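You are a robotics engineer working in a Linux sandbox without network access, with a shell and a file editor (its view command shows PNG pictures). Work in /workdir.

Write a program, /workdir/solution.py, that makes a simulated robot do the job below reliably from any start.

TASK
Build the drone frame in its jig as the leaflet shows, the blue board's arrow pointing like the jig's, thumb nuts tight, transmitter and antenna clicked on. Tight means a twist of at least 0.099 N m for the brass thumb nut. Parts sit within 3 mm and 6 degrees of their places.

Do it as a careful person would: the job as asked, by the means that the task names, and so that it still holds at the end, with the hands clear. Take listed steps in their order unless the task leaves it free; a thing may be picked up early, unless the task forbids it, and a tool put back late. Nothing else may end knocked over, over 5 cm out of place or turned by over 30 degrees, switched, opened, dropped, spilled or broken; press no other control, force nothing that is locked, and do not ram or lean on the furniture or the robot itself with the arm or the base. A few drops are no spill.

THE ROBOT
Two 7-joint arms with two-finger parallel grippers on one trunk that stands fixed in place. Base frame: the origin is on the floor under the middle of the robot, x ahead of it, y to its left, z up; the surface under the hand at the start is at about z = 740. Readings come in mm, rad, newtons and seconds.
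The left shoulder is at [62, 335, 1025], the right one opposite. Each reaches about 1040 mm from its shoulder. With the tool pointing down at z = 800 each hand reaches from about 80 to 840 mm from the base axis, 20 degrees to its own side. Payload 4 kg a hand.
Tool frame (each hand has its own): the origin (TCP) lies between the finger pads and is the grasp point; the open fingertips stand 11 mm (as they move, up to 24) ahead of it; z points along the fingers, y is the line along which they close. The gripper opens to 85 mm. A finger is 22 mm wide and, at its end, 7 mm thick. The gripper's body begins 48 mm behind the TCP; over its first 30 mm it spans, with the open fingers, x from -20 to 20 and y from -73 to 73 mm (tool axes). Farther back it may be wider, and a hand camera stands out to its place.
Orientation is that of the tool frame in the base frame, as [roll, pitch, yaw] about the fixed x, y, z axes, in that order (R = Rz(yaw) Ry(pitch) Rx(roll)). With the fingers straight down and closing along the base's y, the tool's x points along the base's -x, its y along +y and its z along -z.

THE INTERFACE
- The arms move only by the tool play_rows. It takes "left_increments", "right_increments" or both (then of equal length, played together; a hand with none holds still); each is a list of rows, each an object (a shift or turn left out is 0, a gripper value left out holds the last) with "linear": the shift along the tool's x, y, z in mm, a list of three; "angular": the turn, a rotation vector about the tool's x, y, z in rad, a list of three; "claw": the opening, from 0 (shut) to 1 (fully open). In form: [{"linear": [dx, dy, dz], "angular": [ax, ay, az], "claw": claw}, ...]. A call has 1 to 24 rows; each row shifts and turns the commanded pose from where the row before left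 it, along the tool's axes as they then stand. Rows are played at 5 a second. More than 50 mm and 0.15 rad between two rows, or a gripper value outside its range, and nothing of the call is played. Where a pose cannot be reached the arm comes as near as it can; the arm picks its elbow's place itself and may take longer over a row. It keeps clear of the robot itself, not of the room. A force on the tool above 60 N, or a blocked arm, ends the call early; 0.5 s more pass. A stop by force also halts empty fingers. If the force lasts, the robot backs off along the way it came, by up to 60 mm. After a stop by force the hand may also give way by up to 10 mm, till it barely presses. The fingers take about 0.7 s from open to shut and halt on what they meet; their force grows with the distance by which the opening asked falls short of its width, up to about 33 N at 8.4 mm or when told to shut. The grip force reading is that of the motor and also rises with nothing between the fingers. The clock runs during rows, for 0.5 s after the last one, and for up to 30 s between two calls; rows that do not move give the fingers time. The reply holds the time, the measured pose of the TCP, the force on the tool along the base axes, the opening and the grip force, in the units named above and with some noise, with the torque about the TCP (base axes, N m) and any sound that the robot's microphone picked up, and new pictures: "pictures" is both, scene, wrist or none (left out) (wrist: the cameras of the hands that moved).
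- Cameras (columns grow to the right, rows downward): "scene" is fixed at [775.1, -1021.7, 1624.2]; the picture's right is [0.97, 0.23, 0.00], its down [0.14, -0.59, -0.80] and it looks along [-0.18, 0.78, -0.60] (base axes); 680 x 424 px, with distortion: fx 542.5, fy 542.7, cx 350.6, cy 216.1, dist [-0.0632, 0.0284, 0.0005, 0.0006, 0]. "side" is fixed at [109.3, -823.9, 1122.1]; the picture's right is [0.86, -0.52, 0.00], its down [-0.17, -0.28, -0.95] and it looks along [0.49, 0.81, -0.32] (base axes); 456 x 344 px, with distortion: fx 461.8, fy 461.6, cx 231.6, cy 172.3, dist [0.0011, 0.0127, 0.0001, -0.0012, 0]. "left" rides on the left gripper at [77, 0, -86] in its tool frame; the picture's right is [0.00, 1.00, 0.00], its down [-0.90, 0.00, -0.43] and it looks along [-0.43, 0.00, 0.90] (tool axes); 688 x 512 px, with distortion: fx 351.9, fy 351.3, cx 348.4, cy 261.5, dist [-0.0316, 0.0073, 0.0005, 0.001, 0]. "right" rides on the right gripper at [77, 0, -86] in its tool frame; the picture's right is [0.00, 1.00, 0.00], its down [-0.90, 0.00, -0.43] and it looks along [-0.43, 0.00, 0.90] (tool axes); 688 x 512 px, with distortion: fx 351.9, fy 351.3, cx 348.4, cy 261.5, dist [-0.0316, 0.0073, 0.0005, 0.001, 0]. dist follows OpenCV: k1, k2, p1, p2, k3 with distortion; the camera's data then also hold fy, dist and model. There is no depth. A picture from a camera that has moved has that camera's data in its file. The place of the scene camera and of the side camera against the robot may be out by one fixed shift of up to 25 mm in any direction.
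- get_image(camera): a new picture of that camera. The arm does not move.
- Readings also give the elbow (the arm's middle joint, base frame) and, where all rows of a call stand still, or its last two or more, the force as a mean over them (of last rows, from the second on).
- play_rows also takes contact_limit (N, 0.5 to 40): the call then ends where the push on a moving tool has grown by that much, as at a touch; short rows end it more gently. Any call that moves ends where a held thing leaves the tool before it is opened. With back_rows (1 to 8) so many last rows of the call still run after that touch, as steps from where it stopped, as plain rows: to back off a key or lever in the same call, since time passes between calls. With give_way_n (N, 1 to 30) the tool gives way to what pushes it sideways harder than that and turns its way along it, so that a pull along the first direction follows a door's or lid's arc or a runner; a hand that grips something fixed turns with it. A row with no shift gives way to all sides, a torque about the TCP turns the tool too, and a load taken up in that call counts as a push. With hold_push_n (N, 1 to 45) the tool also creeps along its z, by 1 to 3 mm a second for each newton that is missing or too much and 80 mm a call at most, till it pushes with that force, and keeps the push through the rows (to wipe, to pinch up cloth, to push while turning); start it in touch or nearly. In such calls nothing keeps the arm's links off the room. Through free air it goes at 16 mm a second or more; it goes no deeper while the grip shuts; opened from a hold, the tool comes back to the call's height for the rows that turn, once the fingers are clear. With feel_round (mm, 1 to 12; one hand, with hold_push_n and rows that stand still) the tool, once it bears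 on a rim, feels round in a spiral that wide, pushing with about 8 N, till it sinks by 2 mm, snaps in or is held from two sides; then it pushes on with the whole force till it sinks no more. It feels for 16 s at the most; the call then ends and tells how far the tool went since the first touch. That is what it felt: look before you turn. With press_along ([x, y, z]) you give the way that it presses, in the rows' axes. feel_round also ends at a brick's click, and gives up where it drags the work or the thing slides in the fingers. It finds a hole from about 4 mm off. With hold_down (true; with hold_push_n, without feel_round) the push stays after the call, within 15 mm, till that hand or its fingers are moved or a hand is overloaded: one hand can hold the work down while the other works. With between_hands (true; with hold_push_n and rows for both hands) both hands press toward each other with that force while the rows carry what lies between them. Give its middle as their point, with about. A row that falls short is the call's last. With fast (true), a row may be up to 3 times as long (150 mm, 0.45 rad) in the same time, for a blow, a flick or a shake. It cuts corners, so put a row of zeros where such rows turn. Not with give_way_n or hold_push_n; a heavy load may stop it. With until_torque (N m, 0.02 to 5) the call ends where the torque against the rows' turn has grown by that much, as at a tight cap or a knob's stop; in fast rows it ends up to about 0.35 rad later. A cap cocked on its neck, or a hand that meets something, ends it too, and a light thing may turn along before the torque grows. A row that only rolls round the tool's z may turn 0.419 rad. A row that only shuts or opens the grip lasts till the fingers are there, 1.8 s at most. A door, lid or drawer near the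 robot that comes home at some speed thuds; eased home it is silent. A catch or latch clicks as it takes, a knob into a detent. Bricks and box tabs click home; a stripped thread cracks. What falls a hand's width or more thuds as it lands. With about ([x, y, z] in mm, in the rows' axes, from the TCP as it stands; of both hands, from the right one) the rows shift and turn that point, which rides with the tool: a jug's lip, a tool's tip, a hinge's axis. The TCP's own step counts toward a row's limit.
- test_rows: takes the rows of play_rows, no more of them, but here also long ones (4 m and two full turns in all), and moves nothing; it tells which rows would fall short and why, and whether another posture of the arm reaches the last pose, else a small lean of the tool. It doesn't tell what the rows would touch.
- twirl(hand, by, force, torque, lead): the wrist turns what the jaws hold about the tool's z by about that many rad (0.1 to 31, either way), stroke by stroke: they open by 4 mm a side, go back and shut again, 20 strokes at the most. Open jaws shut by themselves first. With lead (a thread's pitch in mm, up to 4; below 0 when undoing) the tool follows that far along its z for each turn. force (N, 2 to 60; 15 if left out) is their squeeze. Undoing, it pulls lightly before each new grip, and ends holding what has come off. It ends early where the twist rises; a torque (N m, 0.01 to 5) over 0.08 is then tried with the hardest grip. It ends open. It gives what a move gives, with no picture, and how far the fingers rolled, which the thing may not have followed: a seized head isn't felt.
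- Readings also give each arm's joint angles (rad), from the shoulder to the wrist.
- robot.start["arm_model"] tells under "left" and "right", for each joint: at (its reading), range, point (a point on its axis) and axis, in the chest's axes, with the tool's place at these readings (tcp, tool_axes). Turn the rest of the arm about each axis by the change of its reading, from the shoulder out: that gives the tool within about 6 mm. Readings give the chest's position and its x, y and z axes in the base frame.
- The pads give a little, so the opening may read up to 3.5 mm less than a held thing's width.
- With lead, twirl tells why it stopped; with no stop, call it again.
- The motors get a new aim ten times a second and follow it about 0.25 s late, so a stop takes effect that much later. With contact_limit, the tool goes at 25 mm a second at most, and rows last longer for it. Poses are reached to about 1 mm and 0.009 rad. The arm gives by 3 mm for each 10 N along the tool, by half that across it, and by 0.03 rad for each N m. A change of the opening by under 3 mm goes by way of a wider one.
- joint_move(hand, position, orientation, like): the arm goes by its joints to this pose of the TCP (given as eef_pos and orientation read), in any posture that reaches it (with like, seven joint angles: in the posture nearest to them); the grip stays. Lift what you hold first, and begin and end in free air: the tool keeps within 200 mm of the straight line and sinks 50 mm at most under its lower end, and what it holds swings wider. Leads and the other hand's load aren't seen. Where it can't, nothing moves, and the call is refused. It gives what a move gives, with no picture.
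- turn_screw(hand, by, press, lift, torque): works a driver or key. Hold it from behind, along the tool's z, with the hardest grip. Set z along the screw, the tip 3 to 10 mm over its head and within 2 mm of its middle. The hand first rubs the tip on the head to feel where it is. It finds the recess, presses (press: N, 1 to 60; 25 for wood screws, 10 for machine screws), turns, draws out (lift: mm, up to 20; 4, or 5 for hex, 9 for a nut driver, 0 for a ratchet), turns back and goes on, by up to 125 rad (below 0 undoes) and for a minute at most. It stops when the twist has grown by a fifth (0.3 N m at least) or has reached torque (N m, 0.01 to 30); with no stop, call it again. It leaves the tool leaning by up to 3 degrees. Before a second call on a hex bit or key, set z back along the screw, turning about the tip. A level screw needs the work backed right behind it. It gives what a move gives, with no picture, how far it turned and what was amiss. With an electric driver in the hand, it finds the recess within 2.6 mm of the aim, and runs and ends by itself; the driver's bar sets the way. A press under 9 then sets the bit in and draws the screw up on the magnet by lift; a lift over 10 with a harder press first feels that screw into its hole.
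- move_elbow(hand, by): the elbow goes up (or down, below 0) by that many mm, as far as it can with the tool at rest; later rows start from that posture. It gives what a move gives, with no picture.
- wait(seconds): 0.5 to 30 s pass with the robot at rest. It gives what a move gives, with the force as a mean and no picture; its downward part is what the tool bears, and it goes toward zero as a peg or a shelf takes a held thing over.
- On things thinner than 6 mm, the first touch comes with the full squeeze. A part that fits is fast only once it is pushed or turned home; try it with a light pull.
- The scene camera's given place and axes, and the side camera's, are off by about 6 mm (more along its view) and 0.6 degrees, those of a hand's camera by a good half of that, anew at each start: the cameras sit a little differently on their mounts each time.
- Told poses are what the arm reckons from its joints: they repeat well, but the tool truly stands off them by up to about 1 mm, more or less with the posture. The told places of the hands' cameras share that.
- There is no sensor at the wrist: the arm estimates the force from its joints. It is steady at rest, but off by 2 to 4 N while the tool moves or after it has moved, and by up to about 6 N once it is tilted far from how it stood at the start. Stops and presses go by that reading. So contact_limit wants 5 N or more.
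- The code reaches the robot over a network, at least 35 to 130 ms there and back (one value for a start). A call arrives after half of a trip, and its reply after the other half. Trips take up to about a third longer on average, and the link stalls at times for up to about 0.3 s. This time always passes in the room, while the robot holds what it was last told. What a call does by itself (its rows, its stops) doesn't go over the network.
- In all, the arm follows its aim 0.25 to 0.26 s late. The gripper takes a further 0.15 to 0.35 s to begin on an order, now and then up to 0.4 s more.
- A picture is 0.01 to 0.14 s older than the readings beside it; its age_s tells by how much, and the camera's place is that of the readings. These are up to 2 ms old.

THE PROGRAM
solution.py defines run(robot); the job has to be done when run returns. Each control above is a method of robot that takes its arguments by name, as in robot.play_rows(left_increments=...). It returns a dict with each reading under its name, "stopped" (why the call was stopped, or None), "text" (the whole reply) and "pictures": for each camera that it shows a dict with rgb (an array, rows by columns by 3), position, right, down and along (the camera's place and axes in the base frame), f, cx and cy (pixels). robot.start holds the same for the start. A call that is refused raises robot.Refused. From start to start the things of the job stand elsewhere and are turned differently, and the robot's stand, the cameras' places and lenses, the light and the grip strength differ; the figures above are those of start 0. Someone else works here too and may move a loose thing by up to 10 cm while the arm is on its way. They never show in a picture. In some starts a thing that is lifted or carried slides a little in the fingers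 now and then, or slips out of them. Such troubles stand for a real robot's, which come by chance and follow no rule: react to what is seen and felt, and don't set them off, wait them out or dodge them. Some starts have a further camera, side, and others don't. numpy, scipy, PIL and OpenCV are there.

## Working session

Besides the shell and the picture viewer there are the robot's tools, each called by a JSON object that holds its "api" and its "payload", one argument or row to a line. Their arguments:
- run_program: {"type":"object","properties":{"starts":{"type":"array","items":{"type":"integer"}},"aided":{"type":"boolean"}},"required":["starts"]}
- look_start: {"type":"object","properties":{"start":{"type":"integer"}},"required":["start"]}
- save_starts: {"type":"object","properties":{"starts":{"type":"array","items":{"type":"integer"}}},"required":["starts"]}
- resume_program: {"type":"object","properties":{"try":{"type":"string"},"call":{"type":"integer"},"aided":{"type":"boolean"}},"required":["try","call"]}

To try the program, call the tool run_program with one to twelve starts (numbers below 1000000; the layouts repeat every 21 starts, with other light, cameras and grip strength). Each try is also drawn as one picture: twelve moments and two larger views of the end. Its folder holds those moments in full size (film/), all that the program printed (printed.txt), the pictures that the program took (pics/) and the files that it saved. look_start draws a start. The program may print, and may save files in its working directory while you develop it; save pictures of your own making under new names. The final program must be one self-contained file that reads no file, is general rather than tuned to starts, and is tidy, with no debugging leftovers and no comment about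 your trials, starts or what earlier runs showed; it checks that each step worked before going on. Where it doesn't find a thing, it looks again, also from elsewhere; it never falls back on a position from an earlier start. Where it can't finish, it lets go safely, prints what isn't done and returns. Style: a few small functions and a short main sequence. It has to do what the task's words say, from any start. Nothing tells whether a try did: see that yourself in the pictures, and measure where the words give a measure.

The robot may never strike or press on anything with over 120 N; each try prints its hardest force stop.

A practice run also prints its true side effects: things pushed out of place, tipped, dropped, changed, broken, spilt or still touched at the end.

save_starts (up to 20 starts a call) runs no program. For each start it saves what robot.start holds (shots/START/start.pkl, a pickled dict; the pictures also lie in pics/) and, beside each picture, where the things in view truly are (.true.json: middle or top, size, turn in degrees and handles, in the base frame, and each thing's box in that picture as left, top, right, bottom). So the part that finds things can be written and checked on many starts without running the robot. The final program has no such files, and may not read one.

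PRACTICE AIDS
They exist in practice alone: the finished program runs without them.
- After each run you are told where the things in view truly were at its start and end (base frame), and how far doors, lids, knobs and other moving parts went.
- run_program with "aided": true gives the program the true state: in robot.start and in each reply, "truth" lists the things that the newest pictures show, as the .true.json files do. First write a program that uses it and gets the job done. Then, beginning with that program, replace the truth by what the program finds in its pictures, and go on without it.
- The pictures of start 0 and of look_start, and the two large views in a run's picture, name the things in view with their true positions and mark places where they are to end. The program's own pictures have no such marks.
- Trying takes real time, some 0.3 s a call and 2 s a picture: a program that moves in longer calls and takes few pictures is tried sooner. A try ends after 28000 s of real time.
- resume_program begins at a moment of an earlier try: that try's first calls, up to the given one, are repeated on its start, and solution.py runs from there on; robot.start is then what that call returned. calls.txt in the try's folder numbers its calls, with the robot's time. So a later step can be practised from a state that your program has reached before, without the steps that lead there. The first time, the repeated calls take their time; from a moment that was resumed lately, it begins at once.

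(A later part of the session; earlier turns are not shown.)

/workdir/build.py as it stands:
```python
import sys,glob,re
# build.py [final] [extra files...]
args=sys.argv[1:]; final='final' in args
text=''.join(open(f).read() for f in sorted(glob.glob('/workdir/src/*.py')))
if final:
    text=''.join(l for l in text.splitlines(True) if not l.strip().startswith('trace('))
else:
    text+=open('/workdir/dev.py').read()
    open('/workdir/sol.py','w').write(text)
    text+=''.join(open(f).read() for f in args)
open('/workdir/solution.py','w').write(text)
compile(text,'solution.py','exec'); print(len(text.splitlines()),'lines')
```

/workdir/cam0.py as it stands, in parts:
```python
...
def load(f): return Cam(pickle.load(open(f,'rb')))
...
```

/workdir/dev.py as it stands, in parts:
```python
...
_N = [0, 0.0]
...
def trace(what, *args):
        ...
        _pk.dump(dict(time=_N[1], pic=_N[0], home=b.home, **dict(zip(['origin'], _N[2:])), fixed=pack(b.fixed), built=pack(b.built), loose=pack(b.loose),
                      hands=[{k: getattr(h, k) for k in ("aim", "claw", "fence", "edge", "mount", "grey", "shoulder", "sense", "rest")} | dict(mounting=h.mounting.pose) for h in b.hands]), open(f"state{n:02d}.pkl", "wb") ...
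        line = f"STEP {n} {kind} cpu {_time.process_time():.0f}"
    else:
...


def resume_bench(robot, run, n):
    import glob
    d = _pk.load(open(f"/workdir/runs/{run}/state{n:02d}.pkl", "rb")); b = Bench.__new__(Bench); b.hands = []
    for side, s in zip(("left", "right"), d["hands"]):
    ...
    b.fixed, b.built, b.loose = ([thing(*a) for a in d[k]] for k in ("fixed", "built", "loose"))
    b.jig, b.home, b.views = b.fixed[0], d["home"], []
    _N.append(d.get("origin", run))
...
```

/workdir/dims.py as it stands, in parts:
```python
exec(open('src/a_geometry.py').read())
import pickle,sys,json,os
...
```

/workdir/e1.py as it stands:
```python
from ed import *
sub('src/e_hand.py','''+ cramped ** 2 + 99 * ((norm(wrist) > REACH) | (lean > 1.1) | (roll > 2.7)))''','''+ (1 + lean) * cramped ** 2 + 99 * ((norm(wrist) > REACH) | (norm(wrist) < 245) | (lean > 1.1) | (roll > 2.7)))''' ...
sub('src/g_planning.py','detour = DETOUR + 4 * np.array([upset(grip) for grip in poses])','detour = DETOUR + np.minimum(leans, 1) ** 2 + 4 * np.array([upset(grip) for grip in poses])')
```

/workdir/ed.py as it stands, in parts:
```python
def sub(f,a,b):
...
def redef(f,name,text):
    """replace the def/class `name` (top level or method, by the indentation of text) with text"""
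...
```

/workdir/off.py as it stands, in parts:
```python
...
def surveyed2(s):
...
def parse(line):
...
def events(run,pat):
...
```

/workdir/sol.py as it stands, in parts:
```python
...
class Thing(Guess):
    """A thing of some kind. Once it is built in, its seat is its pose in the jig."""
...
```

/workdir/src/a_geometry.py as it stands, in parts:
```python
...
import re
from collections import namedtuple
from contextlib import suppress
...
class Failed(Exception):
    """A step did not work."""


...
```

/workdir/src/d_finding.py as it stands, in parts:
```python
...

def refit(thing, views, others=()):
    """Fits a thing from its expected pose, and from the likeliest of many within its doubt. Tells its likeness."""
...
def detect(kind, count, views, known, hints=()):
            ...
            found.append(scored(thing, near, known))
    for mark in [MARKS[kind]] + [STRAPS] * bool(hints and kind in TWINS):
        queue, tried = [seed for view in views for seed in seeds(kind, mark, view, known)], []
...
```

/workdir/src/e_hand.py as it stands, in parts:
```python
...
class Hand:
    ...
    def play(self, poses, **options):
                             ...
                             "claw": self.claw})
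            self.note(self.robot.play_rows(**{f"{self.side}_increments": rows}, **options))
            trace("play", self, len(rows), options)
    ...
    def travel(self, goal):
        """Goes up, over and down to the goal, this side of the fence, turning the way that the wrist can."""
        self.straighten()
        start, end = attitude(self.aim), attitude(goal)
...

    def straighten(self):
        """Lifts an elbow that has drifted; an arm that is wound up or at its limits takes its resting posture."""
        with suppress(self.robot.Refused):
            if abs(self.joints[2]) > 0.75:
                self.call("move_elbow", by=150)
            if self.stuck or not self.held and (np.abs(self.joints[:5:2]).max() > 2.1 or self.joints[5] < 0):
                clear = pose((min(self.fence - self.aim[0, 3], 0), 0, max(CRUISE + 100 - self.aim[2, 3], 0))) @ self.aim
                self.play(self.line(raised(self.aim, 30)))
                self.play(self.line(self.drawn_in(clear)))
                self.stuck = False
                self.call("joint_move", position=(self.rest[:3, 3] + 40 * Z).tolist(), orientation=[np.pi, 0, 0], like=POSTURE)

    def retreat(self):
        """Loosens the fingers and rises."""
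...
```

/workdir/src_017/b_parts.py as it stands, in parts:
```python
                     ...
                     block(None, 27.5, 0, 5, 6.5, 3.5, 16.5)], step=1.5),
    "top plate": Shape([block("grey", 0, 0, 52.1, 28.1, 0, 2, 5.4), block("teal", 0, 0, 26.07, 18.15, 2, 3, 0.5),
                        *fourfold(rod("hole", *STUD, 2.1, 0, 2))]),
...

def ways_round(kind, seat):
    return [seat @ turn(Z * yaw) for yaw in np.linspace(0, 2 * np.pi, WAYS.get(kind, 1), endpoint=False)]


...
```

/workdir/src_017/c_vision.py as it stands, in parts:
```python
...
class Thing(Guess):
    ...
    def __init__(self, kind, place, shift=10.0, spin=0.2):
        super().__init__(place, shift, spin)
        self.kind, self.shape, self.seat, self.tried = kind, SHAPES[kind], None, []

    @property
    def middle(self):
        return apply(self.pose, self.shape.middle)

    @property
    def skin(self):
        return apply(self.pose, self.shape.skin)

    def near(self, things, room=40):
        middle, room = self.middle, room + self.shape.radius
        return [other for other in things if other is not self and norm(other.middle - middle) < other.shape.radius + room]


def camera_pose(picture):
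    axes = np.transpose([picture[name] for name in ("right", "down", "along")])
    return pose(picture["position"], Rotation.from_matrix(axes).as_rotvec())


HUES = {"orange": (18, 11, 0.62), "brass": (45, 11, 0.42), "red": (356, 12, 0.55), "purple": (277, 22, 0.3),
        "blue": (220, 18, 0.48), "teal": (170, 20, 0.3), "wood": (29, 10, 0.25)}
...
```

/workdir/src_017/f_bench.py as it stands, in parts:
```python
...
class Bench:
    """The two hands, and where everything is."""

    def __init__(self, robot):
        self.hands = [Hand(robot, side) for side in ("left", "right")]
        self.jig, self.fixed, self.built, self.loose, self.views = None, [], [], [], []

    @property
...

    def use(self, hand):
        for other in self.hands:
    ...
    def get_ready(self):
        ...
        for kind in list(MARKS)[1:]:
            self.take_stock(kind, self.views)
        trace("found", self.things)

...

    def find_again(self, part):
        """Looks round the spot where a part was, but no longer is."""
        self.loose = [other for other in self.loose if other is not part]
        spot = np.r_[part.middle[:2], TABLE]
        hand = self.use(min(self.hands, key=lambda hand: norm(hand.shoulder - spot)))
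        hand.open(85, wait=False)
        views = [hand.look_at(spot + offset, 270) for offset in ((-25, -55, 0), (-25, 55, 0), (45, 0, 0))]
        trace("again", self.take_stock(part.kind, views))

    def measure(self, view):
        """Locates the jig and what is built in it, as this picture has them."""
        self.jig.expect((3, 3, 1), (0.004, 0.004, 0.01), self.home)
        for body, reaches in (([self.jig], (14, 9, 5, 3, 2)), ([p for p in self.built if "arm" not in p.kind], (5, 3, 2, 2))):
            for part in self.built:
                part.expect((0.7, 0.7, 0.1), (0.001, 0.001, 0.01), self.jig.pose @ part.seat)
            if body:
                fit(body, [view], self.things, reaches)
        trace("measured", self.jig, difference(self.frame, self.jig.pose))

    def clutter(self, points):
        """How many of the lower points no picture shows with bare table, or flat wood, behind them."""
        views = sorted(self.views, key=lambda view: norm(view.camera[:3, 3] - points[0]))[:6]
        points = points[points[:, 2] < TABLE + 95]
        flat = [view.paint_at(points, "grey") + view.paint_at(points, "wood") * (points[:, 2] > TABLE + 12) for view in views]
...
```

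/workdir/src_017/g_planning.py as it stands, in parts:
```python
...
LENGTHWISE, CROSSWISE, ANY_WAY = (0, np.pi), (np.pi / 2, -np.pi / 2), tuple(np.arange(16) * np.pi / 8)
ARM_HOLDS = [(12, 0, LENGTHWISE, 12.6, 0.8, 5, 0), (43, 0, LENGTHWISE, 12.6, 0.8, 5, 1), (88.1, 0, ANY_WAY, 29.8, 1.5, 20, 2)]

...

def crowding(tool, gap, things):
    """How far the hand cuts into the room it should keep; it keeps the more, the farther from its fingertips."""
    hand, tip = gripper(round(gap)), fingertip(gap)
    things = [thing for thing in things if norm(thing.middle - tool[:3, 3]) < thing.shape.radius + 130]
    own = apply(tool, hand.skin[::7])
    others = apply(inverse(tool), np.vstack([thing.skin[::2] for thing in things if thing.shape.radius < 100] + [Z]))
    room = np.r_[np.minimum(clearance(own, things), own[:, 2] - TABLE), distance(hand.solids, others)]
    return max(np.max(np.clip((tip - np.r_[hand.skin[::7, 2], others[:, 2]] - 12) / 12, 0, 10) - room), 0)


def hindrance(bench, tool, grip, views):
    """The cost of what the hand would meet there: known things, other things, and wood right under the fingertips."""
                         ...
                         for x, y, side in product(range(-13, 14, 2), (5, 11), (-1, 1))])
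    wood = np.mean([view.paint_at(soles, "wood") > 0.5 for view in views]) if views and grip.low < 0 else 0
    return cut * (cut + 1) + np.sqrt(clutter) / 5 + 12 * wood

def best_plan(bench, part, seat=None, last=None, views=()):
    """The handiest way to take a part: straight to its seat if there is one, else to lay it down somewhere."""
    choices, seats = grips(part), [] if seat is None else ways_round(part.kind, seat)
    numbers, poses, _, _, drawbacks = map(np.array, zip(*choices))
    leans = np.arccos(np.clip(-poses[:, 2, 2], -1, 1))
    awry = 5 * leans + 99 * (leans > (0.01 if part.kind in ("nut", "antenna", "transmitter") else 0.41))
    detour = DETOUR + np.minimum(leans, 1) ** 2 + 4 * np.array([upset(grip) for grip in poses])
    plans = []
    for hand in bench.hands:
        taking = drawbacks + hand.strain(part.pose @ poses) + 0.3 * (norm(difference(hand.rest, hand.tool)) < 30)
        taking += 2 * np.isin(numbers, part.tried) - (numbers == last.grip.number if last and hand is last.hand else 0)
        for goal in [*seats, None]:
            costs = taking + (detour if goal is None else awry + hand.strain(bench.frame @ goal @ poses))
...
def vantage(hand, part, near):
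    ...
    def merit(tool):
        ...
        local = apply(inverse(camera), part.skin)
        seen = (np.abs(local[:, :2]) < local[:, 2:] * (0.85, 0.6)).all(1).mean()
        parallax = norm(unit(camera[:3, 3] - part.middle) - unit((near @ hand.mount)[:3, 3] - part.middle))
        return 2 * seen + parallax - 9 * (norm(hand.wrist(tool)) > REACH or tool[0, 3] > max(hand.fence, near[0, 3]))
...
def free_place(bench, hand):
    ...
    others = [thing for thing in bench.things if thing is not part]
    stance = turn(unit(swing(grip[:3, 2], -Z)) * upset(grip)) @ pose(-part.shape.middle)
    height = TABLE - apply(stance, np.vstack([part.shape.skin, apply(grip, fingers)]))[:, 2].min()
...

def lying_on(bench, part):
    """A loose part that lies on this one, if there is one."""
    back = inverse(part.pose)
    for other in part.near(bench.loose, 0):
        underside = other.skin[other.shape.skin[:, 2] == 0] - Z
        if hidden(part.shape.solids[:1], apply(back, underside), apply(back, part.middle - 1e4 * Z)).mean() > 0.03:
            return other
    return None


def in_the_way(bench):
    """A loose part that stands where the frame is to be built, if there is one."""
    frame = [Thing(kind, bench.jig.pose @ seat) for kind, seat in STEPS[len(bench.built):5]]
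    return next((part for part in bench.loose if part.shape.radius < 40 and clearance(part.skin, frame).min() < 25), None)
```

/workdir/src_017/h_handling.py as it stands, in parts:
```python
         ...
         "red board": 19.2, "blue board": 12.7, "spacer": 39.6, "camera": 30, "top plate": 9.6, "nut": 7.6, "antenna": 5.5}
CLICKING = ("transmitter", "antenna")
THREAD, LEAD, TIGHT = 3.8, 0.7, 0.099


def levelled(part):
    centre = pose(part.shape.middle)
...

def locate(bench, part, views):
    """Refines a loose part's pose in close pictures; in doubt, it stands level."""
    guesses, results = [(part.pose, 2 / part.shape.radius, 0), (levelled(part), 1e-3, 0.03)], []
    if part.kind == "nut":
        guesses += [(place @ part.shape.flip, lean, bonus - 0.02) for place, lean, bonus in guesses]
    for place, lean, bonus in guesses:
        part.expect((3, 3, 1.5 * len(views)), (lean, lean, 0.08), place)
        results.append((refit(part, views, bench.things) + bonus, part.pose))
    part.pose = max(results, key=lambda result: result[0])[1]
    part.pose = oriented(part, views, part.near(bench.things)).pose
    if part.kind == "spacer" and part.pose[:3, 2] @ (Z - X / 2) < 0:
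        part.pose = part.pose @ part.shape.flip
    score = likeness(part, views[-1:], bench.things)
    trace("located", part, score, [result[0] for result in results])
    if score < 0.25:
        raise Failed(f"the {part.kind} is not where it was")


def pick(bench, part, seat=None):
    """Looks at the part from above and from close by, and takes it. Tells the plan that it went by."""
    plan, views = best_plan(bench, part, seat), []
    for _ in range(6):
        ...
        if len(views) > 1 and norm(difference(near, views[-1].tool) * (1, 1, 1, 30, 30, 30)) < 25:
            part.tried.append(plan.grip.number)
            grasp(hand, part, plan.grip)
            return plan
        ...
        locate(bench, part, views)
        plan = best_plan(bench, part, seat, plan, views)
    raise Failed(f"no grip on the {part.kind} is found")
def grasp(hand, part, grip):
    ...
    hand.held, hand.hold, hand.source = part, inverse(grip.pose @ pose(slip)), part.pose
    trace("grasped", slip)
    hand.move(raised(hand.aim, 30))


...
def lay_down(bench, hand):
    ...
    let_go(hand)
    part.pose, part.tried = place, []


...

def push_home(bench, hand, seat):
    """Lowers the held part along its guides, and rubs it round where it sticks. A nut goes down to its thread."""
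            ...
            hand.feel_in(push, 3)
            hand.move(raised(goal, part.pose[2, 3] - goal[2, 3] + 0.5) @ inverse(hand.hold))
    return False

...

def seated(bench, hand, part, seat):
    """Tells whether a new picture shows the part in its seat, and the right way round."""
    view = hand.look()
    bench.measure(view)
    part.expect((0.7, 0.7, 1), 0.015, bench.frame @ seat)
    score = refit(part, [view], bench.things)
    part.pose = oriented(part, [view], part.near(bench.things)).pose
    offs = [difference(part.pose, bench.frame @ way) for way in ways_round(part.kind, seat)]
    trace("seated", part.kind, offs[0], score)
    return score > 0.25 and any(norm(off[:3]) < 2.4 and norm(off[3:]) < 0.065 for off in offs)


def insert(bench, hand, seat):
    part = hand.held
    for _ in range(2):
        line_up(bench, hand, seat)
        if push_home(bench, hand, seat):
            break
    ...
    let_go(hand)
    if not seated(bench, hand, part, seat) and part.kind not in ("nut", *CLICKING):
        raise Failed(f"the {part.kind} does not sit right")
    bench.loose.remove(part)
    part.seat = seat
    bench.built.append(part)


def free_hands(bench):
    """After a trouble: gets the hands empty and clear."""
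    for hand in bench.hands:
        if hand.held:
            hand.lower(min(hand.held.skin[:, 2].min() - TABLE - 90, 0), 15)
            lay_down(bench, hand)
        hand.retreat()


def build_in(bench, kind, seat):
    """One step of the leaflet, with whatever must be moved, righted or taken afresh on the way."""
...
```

View /workdir/view/a.png

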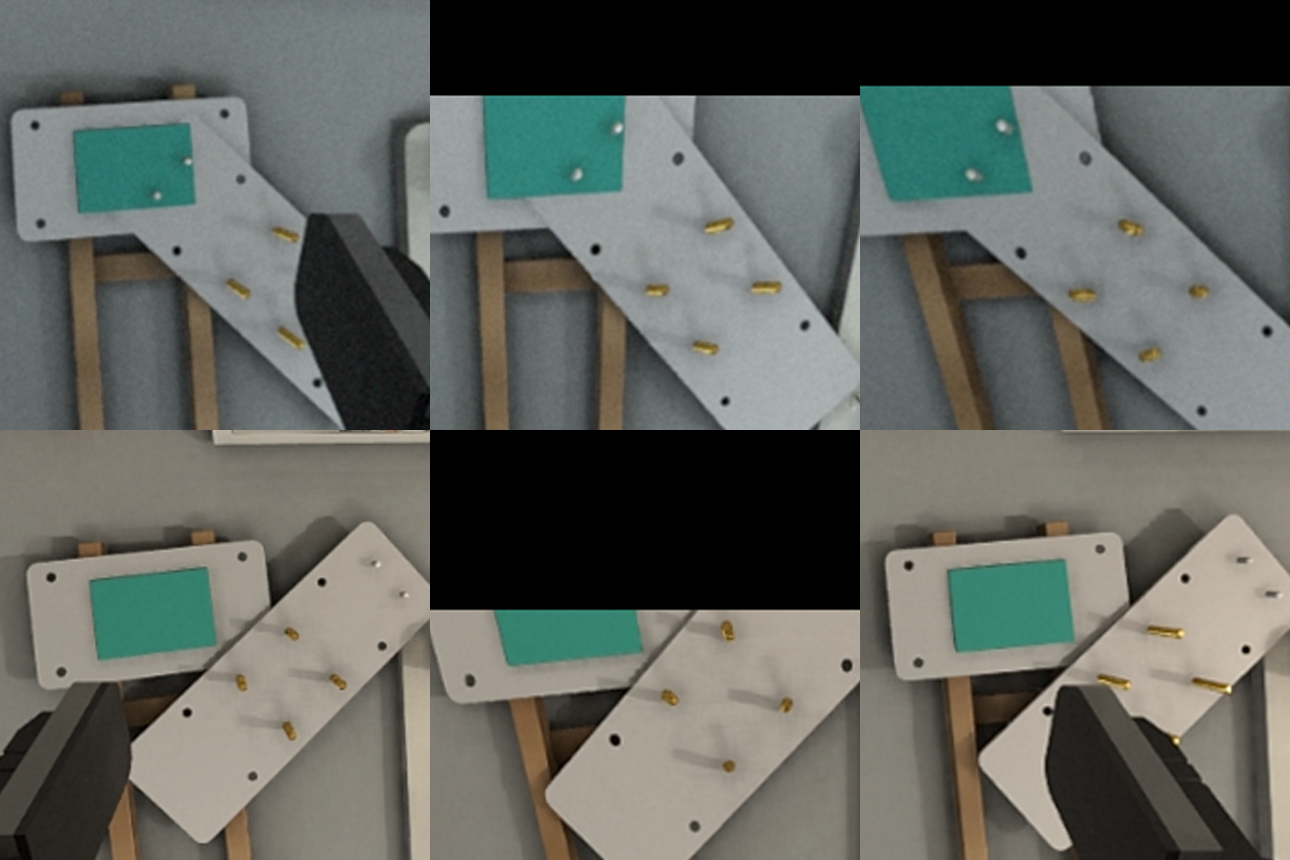

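```bash
cd /workdir && export OMP_NUM_THREADS=1 OPENBLAS_NUM_THREADS=1; python - <<'E'
from ed import *
sub('src/b_parts.py','block("teal", 0, 0, 26.07, 18.15, 2, 3, 0.5)','block("teal", 0, 0, 25.85, 17.93, 2, 3.7, 0.5)')
f='src/d_finding.py'
sub(f,'''    for mark in [MARKS[kind]] + [STRAPS] * bool(hints and kind in TWINS):''','''    paint, thinnest, _ = MARKS[kind]
    for mark in [MARKS[kind]] + ([(paint, thinnest / 3, thinnest)] + [STRAPS] * (kind in TWINS)) * bool(hints):''')

f='src/f_bench.py'
sub(f,'''    """The two hands, and where everything is."""''','''    """The two hands, and where everything is. A part is built in, loose, or astray: to be looked for."""''')
sub(f,'''self.jig, self.fixed, self.built, self.loose, self.views = None, [], [], [], []
''','''self.fixed, self.built, self.loose, self.astray = [], [], [], []
        self.jig, self.views, self.tried = None, [], []
''')
sub(f,'''    def use(self, hand):''','''    @property
    def todo(self):
        return [(kind, seat) for kind, seat in STEPS
                if not any(part.kind == kind and np.allclose(part.seat[:, 3], seat[:, 3]) for part in self.built)]

    def file(self, part, group, seat=None):
        for parts in (self.built, self.loose, self.astray):
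            parts[:] = [other for other in parts if other is not part] + [part] * (parts is group)
        part.seat = seat

    def seat_of(self, part):
        """The open seat in which the part sits, if it does."""
        for way in (way for kind, seat in self.todo if kind == part.kind for way in ways_round(kind, seat)):
            off = difference(part.pose, self.frame @ way)
            if norm(off[:3]) < 2.4 and norm(off[3:] * (1, 1, WAYS.get(part.kind) != 16)) < 0.065:
                return way
        return None

    def use(self, hand):''')
sub(f,'''            self.take_stock(kind, self.views)
        trace("found"''','''            self.take_stock(kind, self.views)
        trace("found"''')
redef(f,'take_stock','''
    def take_stock(self, kind, views, hints=()):
        """Adds those missing parts of this kind that the pictures show."""
        missing = sum(step == kind for step, _ in STEPS) - sum(thing.kind == kind for thing in self.things)
        found = detect(kind, missing, views, self.things, hints)
        for part in found:
            seat = None if kind in FASTENED else self.seat_of(part)
            self.file(part, self.loose if seat is None else self.built, seat)
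        return found
''')
redef(f,'find','''
    def find(self, kind, hints=()):
        """Looks over the whole table for a part of this kind."""
        for hand in sorted(self.hands, key=lambda hand: sum(norm(hand.shoulder - hint[:3, 3]) for hint in hints)) * 2:
            if self.take_stock(kind, self.survey(hand), hints):
                return
        raise Lost(f"a {kind} is not to be found")
''')
redef(f,'find_again','''
    def find_again(self, part):
        """Looks round the spot where a part last was, and then everywhere."""
        spot = np.r_[part.middle[:2], TABLE]
        hand = self.use(min(self.hands, key=lambda hand: norm(hand.shoulder - spot)))
        hand.open(85, wait=False)
        views = [hand.look_at(spot + (100, 0, 0) + (*corner * (45, 60), 0), 280) for corner in CORNERS]
        for view in views:
            view.error.expect(0.2, 0.0007)
        hints = [part.pose] + [self.frame @ seat for kind, seat in self.todo if kind == part.kind == self.todo[0][0]]
        if not self.take_stock(part.kind, views, hints):
            self.find(part.kind, hints)
        trace("again", [thing for thing in self.built[-1:] + self.loose[-1:] if thing.kind == part.kind][::-1])
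        self.astray.remove(part)
''')
sub(f,'''        trace("measured", self.jig, difference(self.frame, self.jig.pose))
''','''        trace("measured", self.jig, difference(self.frame, self.jig.pose))
        for part in self.built[1:]:
            if part.kind not in FASTENED and absent(part, view, self.things):
                self.file(part, self.astray)
                raise Failed(f"a {part.kind} has left its seat")
''')
sub('src/d_finding.py','''def refit(''','''def absent(thing, view, others):
    """Tells whether the thing's telling paint is missing where the picture should show much of it."""
    paint = MARKS[thing.kind][0]
    points = apply(thing.pose, thing.shape.patches[paint])
    seen = view.paint_at(points[view.sees(points, others)], paint)
    return len(seen) > 14 and seen.mean() < 0.03


def refit(''')
sub('src/a_geometry.py','''    """A step did not work."""
''','''    """A step did not work, but may be tried again."""


class Lost(Exception):
    """The job cannot be finished."""
''')
sub('src/b_parts.py','''

def ways_round''','''CLICKING = ("transmitter", "antenna")
FASTENED = (*CLICKING, "nut")


def ways_round''')
sub('src/c_vision.py','self.kind, self.shape, self.seat, self.tried = kind, SHAPES[kind], None, []','self.kind, self.shape, self.seat = kind, SHAPES[kind], None')

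f='src/g_planning.py'
sub(f,'''ARM_HOLDS = [(12, 0, LENGTHWISE, 12.6, 0.8, 5, 0), (43, 0, LENGTHWISE, 12.6, 0.8, 5, 1), (88.1, 0, ANY_WAY, 29.8, 1.5, 20, 2)]''',
'''ARM_HOLDS = [(12, 0, LENGTHWISE, 12.6, 0.8, 5, 0), (43, 0, LENGTHWISE, 12.6, 0.8, 5, 1), (88.1, 0, ANY_WAY, 29.8, 1.5, 20, 2),
             (88.1, 0, CROSSWISE, 27.7, 9, 28, 2.5)]''')
redef(f,'upset','''
def upset(kind, grip):
    """How far from upright a part that is held so is laid down: not at all, so little that it rights itself, or on its side."""
    lean, most = np.pi - tilt(grip), 1.08 if grip[2, 0] > 0 else 0.86
    least = max(lean - most, 0) + 0.03 * (lean > most)
    return least if least < (0.1 if kind in ("spacer", "antenna") else 0.4) else np.clip(1.3, least, lean)
''')
redef(f,'crowding','''
def crowding(tool, gap, things):
    """How far the hand cuts into the room it should keep; it keeps the more, the farther from its fingertips."""
    hand, tip = gripper(round(gap)), fingertip(gap)
    things = [thing for thing in things if norm(thing.middle - tool[:3, 3]) < thing.shape.radius + 130]
    skin = np.r_[hand.skin[::7], hand.skin[hand.skin[:, 2] > tip - 8]]
    own = apply(tool, skin)
    others = apply(inverse(tool), np.vstack([thing.skin[::2] for thing in things if thing.shape.radius < 100] + [Z]))
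    room = np.r_[np.minimum(clearance(own, things), own[:, 2] - TABLE), distance(hand.solids, others)]
    return max(np.max(np.clip((tip - np.r_[skin[:, 2], others[:, 2]] - 12) / 12, 0, 10) - room), 0)
''')
sub(f,'''    leans = np.arccos(np.clip(-poses[:, 2, 2], -1, 1))
    awry = 5 * leans + 99 * (leans > (0.01 if part.kind in ("nut", "antenna", "transmitter") else 0.41))
    detour = DETOUR + np.minimum(leans, 1) ** 2 + 4 * np.array([upset(grip) for grip in poses])
''','''    leans, tools = np.pi - tilt(poses), part.pose @ poses
    awry = 5 * leans + 99 * (leans > (0.01 if part.kind in FASTENED else 0.41))
    detour = DETOUR + np.minimum(leans, 1) ** 2 + 4 * np.array([upset(part.kind, grip) for grip in poses])
    for tool in bench.tried:
        drawbacks += 1.5 * (norm(tools[:, :3, 3] - tool[:3, 3]) < 20) * (tools[:, :3, 1] @ tool[:3, 1]) ** 6
''')
sub(f,'''        taking = drawbacks + hand.strain(part.pose @ poses) + 0.3 * (norm(difference(hand.rest, hand.tool)) < 30)
        taking += 2 * np.isin(numbers, part.tried) - (numbers == last.grip.number if last and hand is last.hand else 0)
''','''        taking = drawbacks + hand.strain(tools) + 0.3 * (norm(difference(hand.rest, hand.tool)) < 30)
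        taking -= 0.8 * (numbers == last.grip.number) + 0.4 if last and hand is last.hand else 0
''')
sub(f,'''        seen = (np.abs(local[:, :2]) < local[:, 2:] * (0.85, 0.6)).all(1).mean()
''','''        behind = hidden(gripper(85, False).solids, apply(inverse(tool), part.skin), (hand.mount @ hand.mounting.pose)[:3, 3])
        seen = ((np.abs(local[:, :2]) < local[:, 2:] * (0.85, 0.6)).all(1) & ~behind).mean()
''')
redef(f,'lying_on','''
def lying_on(bench, part):
    """A loose part that clearly lies on this one, if there is one."""
    base = part.shape.solids[:1]
    for other in part.near(bench.loose, 0):
        underside = apply(inverse(part.pose), other.skin[other.shape.skin[:, 2] == 0])
        over = plan_distance(base, *underside.T[:2]) < 0
        if over.mean() > 0.03 and underside[over, 2].mean() > base[0, 6] - 0.5 and tilt(part.pose) < 0.6:
            return other
    return None
''')
sub(f,"for kind, seat in STEPS[len(bench.built):5]]","for kind, seat in bench.todo if kind in (\"bottom plate\", *TWINS)]")
sub(f,"    wood = np.mean([view.paint_at(soles, \"wood\") > 0.5 for view in views]) if views and grip.low < 0 else 0","    wood = np.mean([view.paint_at(soles, \"wood\") > 0.5 for view in views]) if len(views) and grip.low < 0 else 0")

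f='src/h_handling.py'
sub(f,'CLICKING = ("transmitter", "antenna")\n','')
redef(f,'levelled','''
def at_rest(bench, part):
    """The part's pose if it stands level, or lies flat on the table or the jig's base."""
    centre, lean = pose(part.shape.middle), np.round(tilt(part.pose) / np.pi * 2) * np.pi / 2
    spin = unit(np.cross(Z, part.pose[:3, 2])) * (lean - tilt(part.pose))
    place = nudged(part.pose @ centre, np.r_[0, 0, 0, spin]) @ inverse(centre)
    floor = TABLE + 9 * (clearance(np.array([(*part.middle[:2], TABLE + 4)]), [bench.jig])[0] < 0)
    return raised(place, floor - lowest(part.shape, place)) if lean else place
''')
redef(f,'locate','''
def locate(bench, part, views):
    """Refines a loose part's pose in close pictures, trusting the last one most; in doubt, it rests level."""
    for view in views[:-1]:
        view.error.expect(0.05 + 0.4 * min(norm(difference(view.tool, views[-1].tool)[3:]), 1), 0.0003, pose())
    height, toppled, results = 1.5 * len(views), tilt(part.pose) > np.pi / 4, []
    guesses = [(part.pose, height, 2 / part.shape.radius, 0), (at_rest(bench, part), *((0.5, 0.02) if toppled else (height, 1e-3)), 0.03)]
    if part.kind == "nut":
        guesses += [(place @ part.shape.flip, height, lean, bonus - 0.02) for place, height, lean, bonus in guesses]
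    for place, height, lean, bonus in guesses:
        part.expect((3, 3, height), (lean, lean, 0.08), place)
        results.append((refit(part, views, bench.things) + bonus, part.pose))
    part.pose = max(results, key=lambda result: result[0])[1]
    if part.kind != "spacer":
        part.pose = oriented(part, views, part.near(bench.things)).pose
    score = likeness(part, views[-1:], bench.things)
    trace("located", part, score, [result[0] for result in results])
    if score < 0.25:
        raise Failed(f"the {part.kind} is not where it was")
''')
sub(f,"            part.tried.append(plan.grip.number)\n","            bench.tried.append(part.pose @ plan.grip.pose)\n")
sub(f,"    part.pose, part.tried = place, []\n","    part.pose, bench.tried = place, []\n")
redef(f,'seated','''
def seated(bench, hand, part, seat):
    """Tells whether a new picture shows the part in its seat, and the right way round."""
    view = hand.look()
    bench.measure(view)
    part.expect((0.7, 0.7, 1), 0.015, bench.frame @ seat)
    score = refit(part, [view], bench.things)
    part.pose = oriented(part, [view], part.near(bench.things)).pose
    trace("seated", part.kind, difference(part.pose, bench.frame @ seat), score)
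    return score > 0.35 and bench.seat_of(part) is not None
''')
sub(f,'''    if not seated(bench, hand, part, seat) and part.kind not in ("nut", *CLICKING):
        raise Failed(f"the {part.kind} does not sit right")
    bench.loose.remove(part)
    part.seat = seat
    bench.built.append(part)
''','''    if not (part.kind in FASTENED or seated(bench, hand, part, seat)):
        raise Failed(f"the {part.kind} does not sit right")
    trace("fastened", part.kind in FASTENED and seated(bench, hand, part, seat))
    bench.file(part, bench.built, seat)
''')
redef(f,'free_hands','''
def free_hands(bench):
    """Gets the hands empty and clear."""
    for hand in bench.hands:
        if hand.held:
            hand.lower(min(hand.held.skin[:, 2].min() - TABLE - 90, 0), 15)
            lay_down(bench, hand)
        hand.retreat()
''')
redef(f,'build_in','''
def advance(bench):
    """Builds in the leaflet's next part, or does what must come first: moves a part away, or sets one upright or nearer."""
    kind, seat = bench.todo[0]
    trace("step", bench, kind)
    if all(part.kind != kind for part in bench.loose):
        return bench.find(kind, [bench.frame @ seat])
    wanted = min((part for part in bench.loose if part.kind == kind), key=lambda part: norm(part.middle - bench.jig.middle))
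    part = in_the_way(bench) or lying_on(bench, wanted) or wanted
    try:
        plan = pick(bench, part, seat if part is wanted else None)
        return lay_down(bench, plan.hand) if plan.seat is None else insert(bench, plan.hand, plan.seat)
    except Failed:
        bench.file(part, bench.astray)
        raise


def build(bench):
    """Works through the leaflet. After a trouble it frees the hands, finds the part again and goes on."""
    troubles = []
    while bench.todo:
        try:
            if bench.astray:
                free_hands(bench)
                bench.find_again(bench.astray[0])
            else:
                advance(bench)
        except Failed as trouble:
            trace("TROUBLE", trouble)
            troubles.append(trouble)
''')
E
sed -n '/^def build(bench)/,$p' src/h_handling.py
```

```text
def build(bench):
    """Works through the leaflet. After a trouble it frees the hands, finds the part again and goes on."""
    troubles = []
    while bench.todo:
        try:
            if bench.astray:
                free_hands(bench)
                bench.find_again(bench.astray[0])
            else:
                advance(bench)
        except Failed as trouble:
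            trace("TROUBLE", trouble)
            troubles.append(trouble)


def run(robot):
    bench = Bench(robot)
    try:
        bench.get_ready()
        for kind, seat in STEPS:
            trace("step", bench, kind)
            build_in(bench, kind, seat)
        print("The frame is built.")
    except (Failed, robot.Refused) as trouble:
        print(f"Not finished: {trouble}. Still to fit:", ", ".join(kind for kind, _ in STEPS[len(bench.built):]))
    with suppress(Failed, robot.Refused):
        free_hands(bench)
        bench.use(None)
```

```bash
cd /workdir && export OMP_NUM_THREADS=1 OPENBLAS_NUM_THREADS=1; python - <<'E'
from ed import *
sub('src/a_geometry.py','from collections import namedtuple','from collections import Counter, namedtuple')
f='src/e_hand.py'
redef(f,'call','''
    def order(self, control, **arguments):
        try:
            self.note(getattr(self.robot, control)(**arguments))
        except self.robot.Refused as refusal:
            self.aim = self.tool
            raise Failed(f"{control} was refused: {refusal}") from None

    def call(self, control, **arguments):
        self.order(control, hand=self.side, **arguments)
        trace("play", self, control, arguments)
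        self.aim, self.claw = self.tool, min(self.gap / 85, 1.0) if control == "twirl" else self.claw
''')
sub(f,'''self.note(self.robot.play_rows(**{f"{self.side}_increments": rows}, **options))''','''self.order("play_rows", **{f"{self.side}_increments": rows}, **options)''')
redef(f,'straighten','''
    def straighten(self):
        """Lifts an elbow that has drifted; an arm that is wound up or at its limits takes its resting posture."""
        if abs(self.joints[2]) > 0.75:
            with suppress(Failed):
                self.call("move_elbow", by=150)
        if self.stuck or not self.held and (np.abs(self.joints[:5:2]).max() > 2.1 or self.joints[5] < 0):
            clear = pose((min(self.fence - self.aim[0, 3], 0), 0, max(CRUISE + 100 - self.aim[2, 3], 0))) @ self.aim
            self.play(self.line(raised(self.aim, 40)))
            self.play(self.line(self.drawn_in(clear)))
            self.stuck = False
            self.call("joint_move", position=(self.rest[:3, 3] + 40 * Z).tolist(), orientation=[np.pi, 0, 0], like=POSTURE)
''')
f='src/f_bench.py'
redef(f,'seat_of','''
    def seat_of(self, part, above=2.2, awry=0.065):
        """The open seat in which the part sits, at most that far above it and that much awry, if there is one."""
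        ways = [way for kind, seat in self.todo if kind == part.kind for way in ways_round(kind, seat)]
        for way, off in sorted(((way, difference(part.pose, self.frame @ way)) for way in ways), key=lambda pair: abs(pair[1][5])):
            if norm(off[:2]) < 2.3 and off[2] < above and norm(off[3:] * (1, 1, WAYS.get(part.kind) != 16)) < awry:
                return way
        return None

    def missing(self, kind):
        return sum(step == kind for step, _ in STEPS) - sum(thing.kind == kind for thing in self.things)
''')
sub(f,'''        missing = sum(step == kind for step, _ in STEPS) - sum(thing.kind == kind for thing in self.things)
        found = detect(kind, missing, views, self.things, hints)''','''        found = detect(kind, self.missing(kind), views, self.things, hints)''')
sub(f,"if not self.take_stock(part.kind, views, hints):","if not self.take_stock(part.kind, views, hints) and self.missing(part.kind):")
sub(f,"and off[2] < above and","and -3 < off[2] < above and")
f='src/g_planning.py'
sub(f,'''def best_plan(bench, part, seat=None, last=None, views=()):
    """The handiest way to take a part: straight to its seat if there is one, else to lay it down somewhere."""
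    choices, seats = grips(part), [] if seat is None else ways_round(part.kind, seat)
''','''def best_plan(bench, part, seats, last=None, views=()):
    """The handiest way to take a part: straight to one of the seats, or else to lay it down somewhere."""
    choices = grips(part)
''')
sub(f,"* upset(grip)) @","* upset(part.kind, grip)) @")
f='src/h_handling.py'
sub(f,"def pick(bench, part, seat=None):","def pick(bench, part, seats):")
sub(f,"best_plan(bench, part, seat), []","best_plan(bench, part, seats), []")
sub(f,"best_plan(bench, part, seat, plan, views)","best_plan(bench, part, seats, plan, views)")
sub(f,'''    trace("grasped", slip)
    hand.move(raised(hand.aim, 30))
''','''    trace("grasped", slip)
''')
sub(f,'''    for _ in range(2):
        line_up(bench, hand, seat)
        if push_home''','''    for again in (False, True):
        if again or guides_of(bench, part) is None:
            line_up(bench, hand, seat)
        else:
            true_up(bench, hand, seat)
        if push_home''')
sub(f,'''            hand.move(raised(goal, part.pose[2, 3] - goal[2, 3] + 0.5) @ inverse(hand.hold))
''','''            true_up(bench, hand, seat)
''')
sub(f,'''def push_home(''','''def guides_of(bench, part):
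    """The seat on whose guides the part already is, if any."""
    return bench.seat_of(part, ENTRY[part.kind] - 2, 0.3)


def true_up(bench, hand, seat):
    """Sets the held part straight over its seat, at about the height it has."""
    goal = bench.frame @ seat
    hand.move(raised(goal, hand.held.pose[2, 3] - goal[2, 3] + 0.5) @ inverse(hand.hold))


def push_home(''')
sub(f,'''    try:
        plan = pick(bench, part, seat if part is wanted else None)
''','''    guided = guides_of(bench, part)
    try:
        plan = pick(bench, part, [] if part is not wanted else ways_round(kind, seat) if guided is None else [guided])
''')
redef(f,'build','''
def build(bench):
    """Works through the leaflet. After a trouble it frees the hands, finds the part again and goes on."""
    attempts, last = Counter(), "it makes no headway"
    while bench.todo:
        attempts[len(bench.todo)] += 1
        if attempts[len(bench.todo)] > ATTEMPTS:
            raise Lost(last)
        try:
            if not bench.fixed:
                bench.get_ready()
            elif bench.astray:
                free_hands(bench)
                bench.find_again(bench.astray[0])
            else:
                advance(bench)
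        except Failed as trouble:
            trace("TROUBLE", trouble)
            last = trouble
''')
redef(f,'run','''
def run(robot):
    bench = Bench(robot)
    try:
        build(bench)
        print("The frame is built.")
    except Lost as trouble:
        print(f"Not finished: {trouble}. Still to fit:", ", ".join(kind for kind, _ in bench.todo))
    for _ in range(3):
        with suppress(Failed):
            free_hands(bench)
            bench.use(None)
            break
''')
sub(f,"THREAD, LEAD, TIGHT = 3.8, 0.7, 0.099\n","THREAD, LEAD, TIGHT = 3.8, 0.7, 0.099\nATTEMPTS = 26\n")
sub('dev.py','''open(f"state{n:02d}.pkl", "wb"))
''','''open(f"s{_N[1]:06.1f}.pkl", "wb"))
        import os, shutil
        if not os.path.exists(f"state{n:02d}.pkl"):
            shutil.copy(f"s{_N[1]:06.1f}.pkl", f"state{n:02d}.pkl")
''')
sub('dev.py','''d = _pk.load(open(f"/workdir/runs/{run}/state{n:02d}.pkl", "rb"));''','''d = _pk.load(open(f"/workdir/runs/{run}/state{n:02d}.pkl" if isinstance(n, int) else [f for f in sorted(glob.glob(f"/workdir/runs/{run}/s[0-9]*.pkl")) if float(f[-10:-4]) <= n][-1], "rb"));''')
sub('dev.py','''b.jig, b.home, b.views = b.fixed[0], d["home"], []''','''b.jig, b.home, b.views, b.astray, b.tried = b.fixed[0], d["home"], [], [], []''')
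E
python build.py
cat > t_absent.py <<'E'
from off import *
import sys,collections
R=collections.defaultdict(list)
for run in sys.argv[1:]:
    hands={}; step=0
    for n,l in events(run,' (measured|STEP) '):
        w=l.split()
        if w[1]=='STEP':
            d=pickle.load(open(f'runs/{run}/state{int(w[2]):02d}.pkl','rb')); continue
        jig=parse(l); v=views(run,[n],hands)[0]; built=[Thing(k,jig.pose@s) for k,p,s in d['built']]
        k,s=STEPS[len(built)]
        for p in built[1:]:
            if p.kind in FASTENED: continue
            paint=MARKS[p.kind][0]; pts=apply(p.pose,p.shape.patches[paint])
            held=[Thing(k,raised(jig.pose@s,z)) for z in (0,ENTRY[k]+2.5,ENTRY[k]+10)]
            seen=v.paint_at(pts[v.sees(pts,[jig]+built+held)],paint)
            if len(seen)>14: R[p.kind].append((round(seen.mean(),2),len(seen),run[-3:],n))
for k,r in R.items(): print(k,len(r),np.median([a[0] for a in r]),[tuple(map(str,a)) for a in sorted(r)[:4]])
E
timeout 500 python t_absent.py 016_start129 016_start130 016_start137 016_start139 017_start114
```

```text
1556 linesTraceback (most recent call last):
  File "/workdir/t_absent.py", line 10, in <module>
    jig=parse(l); v=views(run,[n],hands)[0]; built=[Thing(k,jig.pose@s) for k,p,s in d['built']]
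  File "/workdir/off.py", line 40, in parse
    m=re.search(r'<([a-z ]+) \[(\S+) (\S+) (\S+) y(\S+) ([tl])(\S+),(\S+)\]>',line); k=m.group(1); x,y,z,yaw,a,b=map(float,m.group(2,3,4,5,7,8))
                                                                                       ^^^^^^^
AttributeError: 'NoneType' object has no attribute 'group'
```

```bash
cd /workdir && export OMP_NUM_THREADS=1 OPENBLAS_NUM_THREADS=1; sed -i "s/' (measured|STEP) '/' (measured <|STEP )'/" t_absent.py; timeout 500 python t_absent.py 016_start129 016_start130 016_start137 016_start139 017_start114
```

```text
orange arm 156 0.83 [('0.57', '17', '139', '153'), ('0.58', '18', '130', '106'), ('0.59', '19', '139', '90'), ('0.59', '21', '114', '213')]
silver arm 188 0.23 [('0.0', '32', '114', '113'), ('0.0', '32', '114', '114'), ('0.0', '32', '114', '115'), ('0.04', '27', '130', '146')]
middle plate 14 0.65 [('0.51', '18', '130', '58'), ('0.52', '18', '130', '62'), ('0.53', '18', '114', '72'), ('0.56', '24', '139', '75')]
blue board 68 0.755 [('0.12', '32', '139', '94'), ('0.12', '32', '139', '95'), ('0.16', '32', '139', '93'), ('0.29', '33', '114', '120')]
spacer 109 0.69 [('0.17', '17', '137', '110'), ('0.17', '20', '139', '112'), ('0.19', '17', '137', '107'), ('0.19', '20', '139', '111')]
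top plate 52 1.0 [('0.9', '30', '139', '174'), ('0.9', '31', '129', '150'), ('0.92', '29', '129', '151'), ('0.92', '33', '129', '137')]
```

```bash
cd /workdir && export OMP_NUM_THREADS=1 OPENBLAS_NUM_THREADS=1; python - <<'E'
from ed import *
sub('src/d_finding.py',"return len(seen) > 14 and seen.mean() < 0.03","return len(seen) > 14 and seen.mean() < 0.06 and agreement(thing, [view], others) < 0.25")
sub('src/d_finding.py',"telling paint is missing where the picture should show much of it","telling paint and its edges are missing where the picture should show them")
E
python build.py; python - <<'E'
from off import *
for run,ns in (('017_start114',(113,114,115)),('016_start130',(146,)),('017_start111',(53,54,55,56,57))):
    for n,l in events(run,' (measured <|STEP )'):
        w=l.split()
        if w[1]=='STEP': d=pickle.load(open(f'runs/{run}/state{int(w[2]):02d}.pkl','rb')); continue
        if n in ns:
            jig=parse(l); v=views(run,[n])[0]; built=[Thing(k,jig.pose@s) for k,p,s in d['built']]
            print(run,n,[(p.kind[:3],round(agreement(p,[v],[jig]+built),2),bool(absent(p,v,[jig]+built))) for p in built[1:5]])
E
cat > t_plan.py <<'E'
from off import *
import sys
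def bench_of(s):
    if '_' in s:
        b=sol.resume_bench(None,s,0)
    else:
        vs,_=surveyed2(int(s)); k=[Thing(*a) for a in pickle.load(open(f'view/known{s}.pkl','rb'))]
        b=Bench.__new__(Bench); b.hands=[vs[0].hand,vs[9].hand]; b.views=vs[:18]; b.jig=k[0]; b.fixed=k[:2]; b.loose=k[2:]; b.built=[]; b.astray=[]; b.tried=[]
    for h in b.hands: h.rest=h.tool=upright((500,1.5*h.shoulder[1],940),0); h.fence=b.fixed[1].pose[0,3]-45
    return b
for s in sys.argv[1:]:
    b=bench_of(s); out=[]; t0=time.time()
    for kind,seat in STEPS:
        for _ in range(8):
            part=min((p for p in b.loose if p.kind==kind),key=lambda part: norm(part.middle - b.jig.middle),default=None)
            if not part: out.append('NONE '+kind); break
            hin=in_the_way(b) or lying_on(b,part); p=hin or part; t1=time.time()
            try: plan=best_plan(b,p,[] if hin else ways_round(kind,seat))
            except Failed as e: out.append('FAIL '+p.kind); b.loose.remove(p); break
            lean=np.pi-tilt(p.pose@plan.grip.pose)
            if plan.cost>2.5 or hin: out.append(f"{p.kind[:3]}{'!' if hin else ''} {plan.hand.side[0]}{plan.cost:.1f}"+(f" l{lean:.1f}" if lean>.15 else '')+(f' {time.time()-t1:.0f}s' if time.time()-t1>3 else ''))
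            if plan.seat is not None:
                b.file(p,b.built,plan.seat); p.pose=b.frame@plan.seat; break
            plan.hand.held,plan.hand.hold,plan.hand.gap,plan.hand.source=p,inverse(plan.grip.pose),plan.grip.width,p.pose
            p.pose=free_place(b,plan.hand); out[-1]+=f">{p.middle[0]:.0f},{p.middle[1]:.0f}"
    print(s[-3:],'; '.join(out),f'[{time.time()-t0:.0f}s]',flush=True)
E
ls view/known*; (timeout 560 python t_plan.py 017_start105 017_start106 017_start107 017_start110 017_start111 017_start112 017_start114 016_start129 016_start130 > /tmp/p1.txt 2>&1 & timeout 560 python t_plan.py 115 116 118 120 121 123 124 > /tmp/p2.txt 2>&1; wait); cat /tmp/p1.txt /tmp/p2.txt
```

```text
1556 lines
017_start114 113 [('ora', np.float64(0.0), False), ('ora', np.float64(0.49), False), ('sil', np.float64(0.69), False), ('sil', np.float64(0.35), False)]
017_start114 114 [('ora', np.float64(0.09), False), ('ora', np.float64(0.41), False), ('sil', np.float64(0.66), False), ('sil', np.float64(0.37), False)]
017_start114 115 [('ora', np.float64(0.12), False), ('ora', np.float64(0.48), False), ('sil', np.float64(0.66), False), ('sil', np.float64(0.36), False)]
016_start130 146 [('ora', np.float64(0.63), False), ('ora', np.float64(0.24), False), ('sil', np.float64(0.64), False), ('sil', np.float64(0.25), False)]
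017_start111 53 [('ora', np.float64(0.06), True), ('ora', np.float64(0.0), False)]
017_start111 54 [('ora', np.float64(0.04), True), ('ora', np.float64(0.0), False)]
017_start111 55 [('ora', np.float64(0.06), True), ('ora', np.float64(0.0), False)]
017_start111 56 [('ora', np.float64(0.05), True), ('ora', np.float64(0.0), False)]
view/known105.pkl
view/known106.pkl
view/known107.pkl
view/known108.pkl
view/known109.pkl
view/known110.pkl
view/known111.pkl
view/known112.pkl
view/known113.pkl
view/known114.pkl
view/known115.pkl
view/known116.pkl
view/known118.pkl
view/known120.pkl
view/known121.pkl
view/known123.pkl
view/known124.pkl
view/known126.pkl
105 spa! l3.2>420,0; nut! l4.3 l0.3>445,-50; cam l3.8 l0.2>420,25; ant r4.8 l0.4>420,0 [4s]
106 nut! r3.2>345,0; nut! r3.2>345,50; tra l3.4; blu l3.9 l0.2>420,0; ant r3.5 l0.2>420,0 [3s]
107 tra! l3.6 l0.2>395,0; blu l3.1; cam l2.7 l0.2; ant r3.2>445,0 [3s]
110 ant! r3.2>445,0; blu l6.2 l0.4>420,-50; nut r3.5 l0.3>445,50; nut r3.2>445,50 [3s]
111 ant! r3.2>445,0; tra l3.4>445,-50; cam l5.8 l0.8>470,-50 [3s]
112 blu! l4.5>470,50; nut r4.0 l0.5>445,0; nut r3.5 l0.3>445,50; nut r4.0 l0.2>445,0; ant l3.5 l0.2>445,0 [3s]
114 nut! l3.5>420,0; ora r2.5; ora r2.6 l0.2; sil r3.2>445,-100; blu l3.7 l0.2; spa r3.6 l0.4; cam l4.4 l0.4>445,-75; ant r3.2>420,0 [3s]
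129 spa! l3.5>420,0; nut! l3.6>445,-50; blu l2.9 l0.2; ant r4.0 l0.4>445,-50 [3s]
130 blu l5.0 l0.4>395,-125 [2s]
115 sil r4.0 l0.4>445,-50; blu l11.0 l1.0>420,0; cam l6.1 l0.2>445,0; nut l8.1 l0.6>445,0; nut r3.2>445,0; ant r3.2>445,0 [3s]
116 nut! l3.2>420,0; ora r3.2>420,-50; sil r2.6 l0.2; tra l6.1 l0.6>470,-25; spa r3.2>470,0; spa r3.2>470,0; spa r3.2>470,0; top l5.2 l0.2; nut r3.2>445,0; nut r3.6>445,0; ant r3.5 l0.2>445,0 [4s]
118 sil r3.2>370,25; sil r3.5 l0.2>420,100; sil l2.6; cam l6.3 l0.4>420,-50; nut r4.0 l0.4>470,50; nut r3.6 l0.2>420,0 [3s]
120 spa! l3.2>445,25; nut! l4.0 l0.4>395,0; ora l5.3 l0.2; cam l5.2 l0.6>470,0; nut r3.3 l0.2>445,0; ant r6.0 l0.8>445,0 [3s]
121 ant! r3.2>420,0; sil l2.5; sil r3.1 l0.2; tra l3.5>420,-50; red l3.2>420,75; blu l4.4 l0.2; cam l3.2>395,50; top l3.8 l0.2 [3s]
123 nut! r3.9>420,0; nut! r3.9 l0.2>420,50; ora r3.1; cam l6.7 l0.2>420,-100; nut r12.8; NONE nut; ant r3.5 l0.2>470,-25 [4s]
124 nut! l3.2>470,-25; sil r3.2>395,75; cam l5.1 l0.6>420,25; nut r5.4 l0.4>445,25; nut r3.2>445,0; ant r3.2>445,0 [3s]
```

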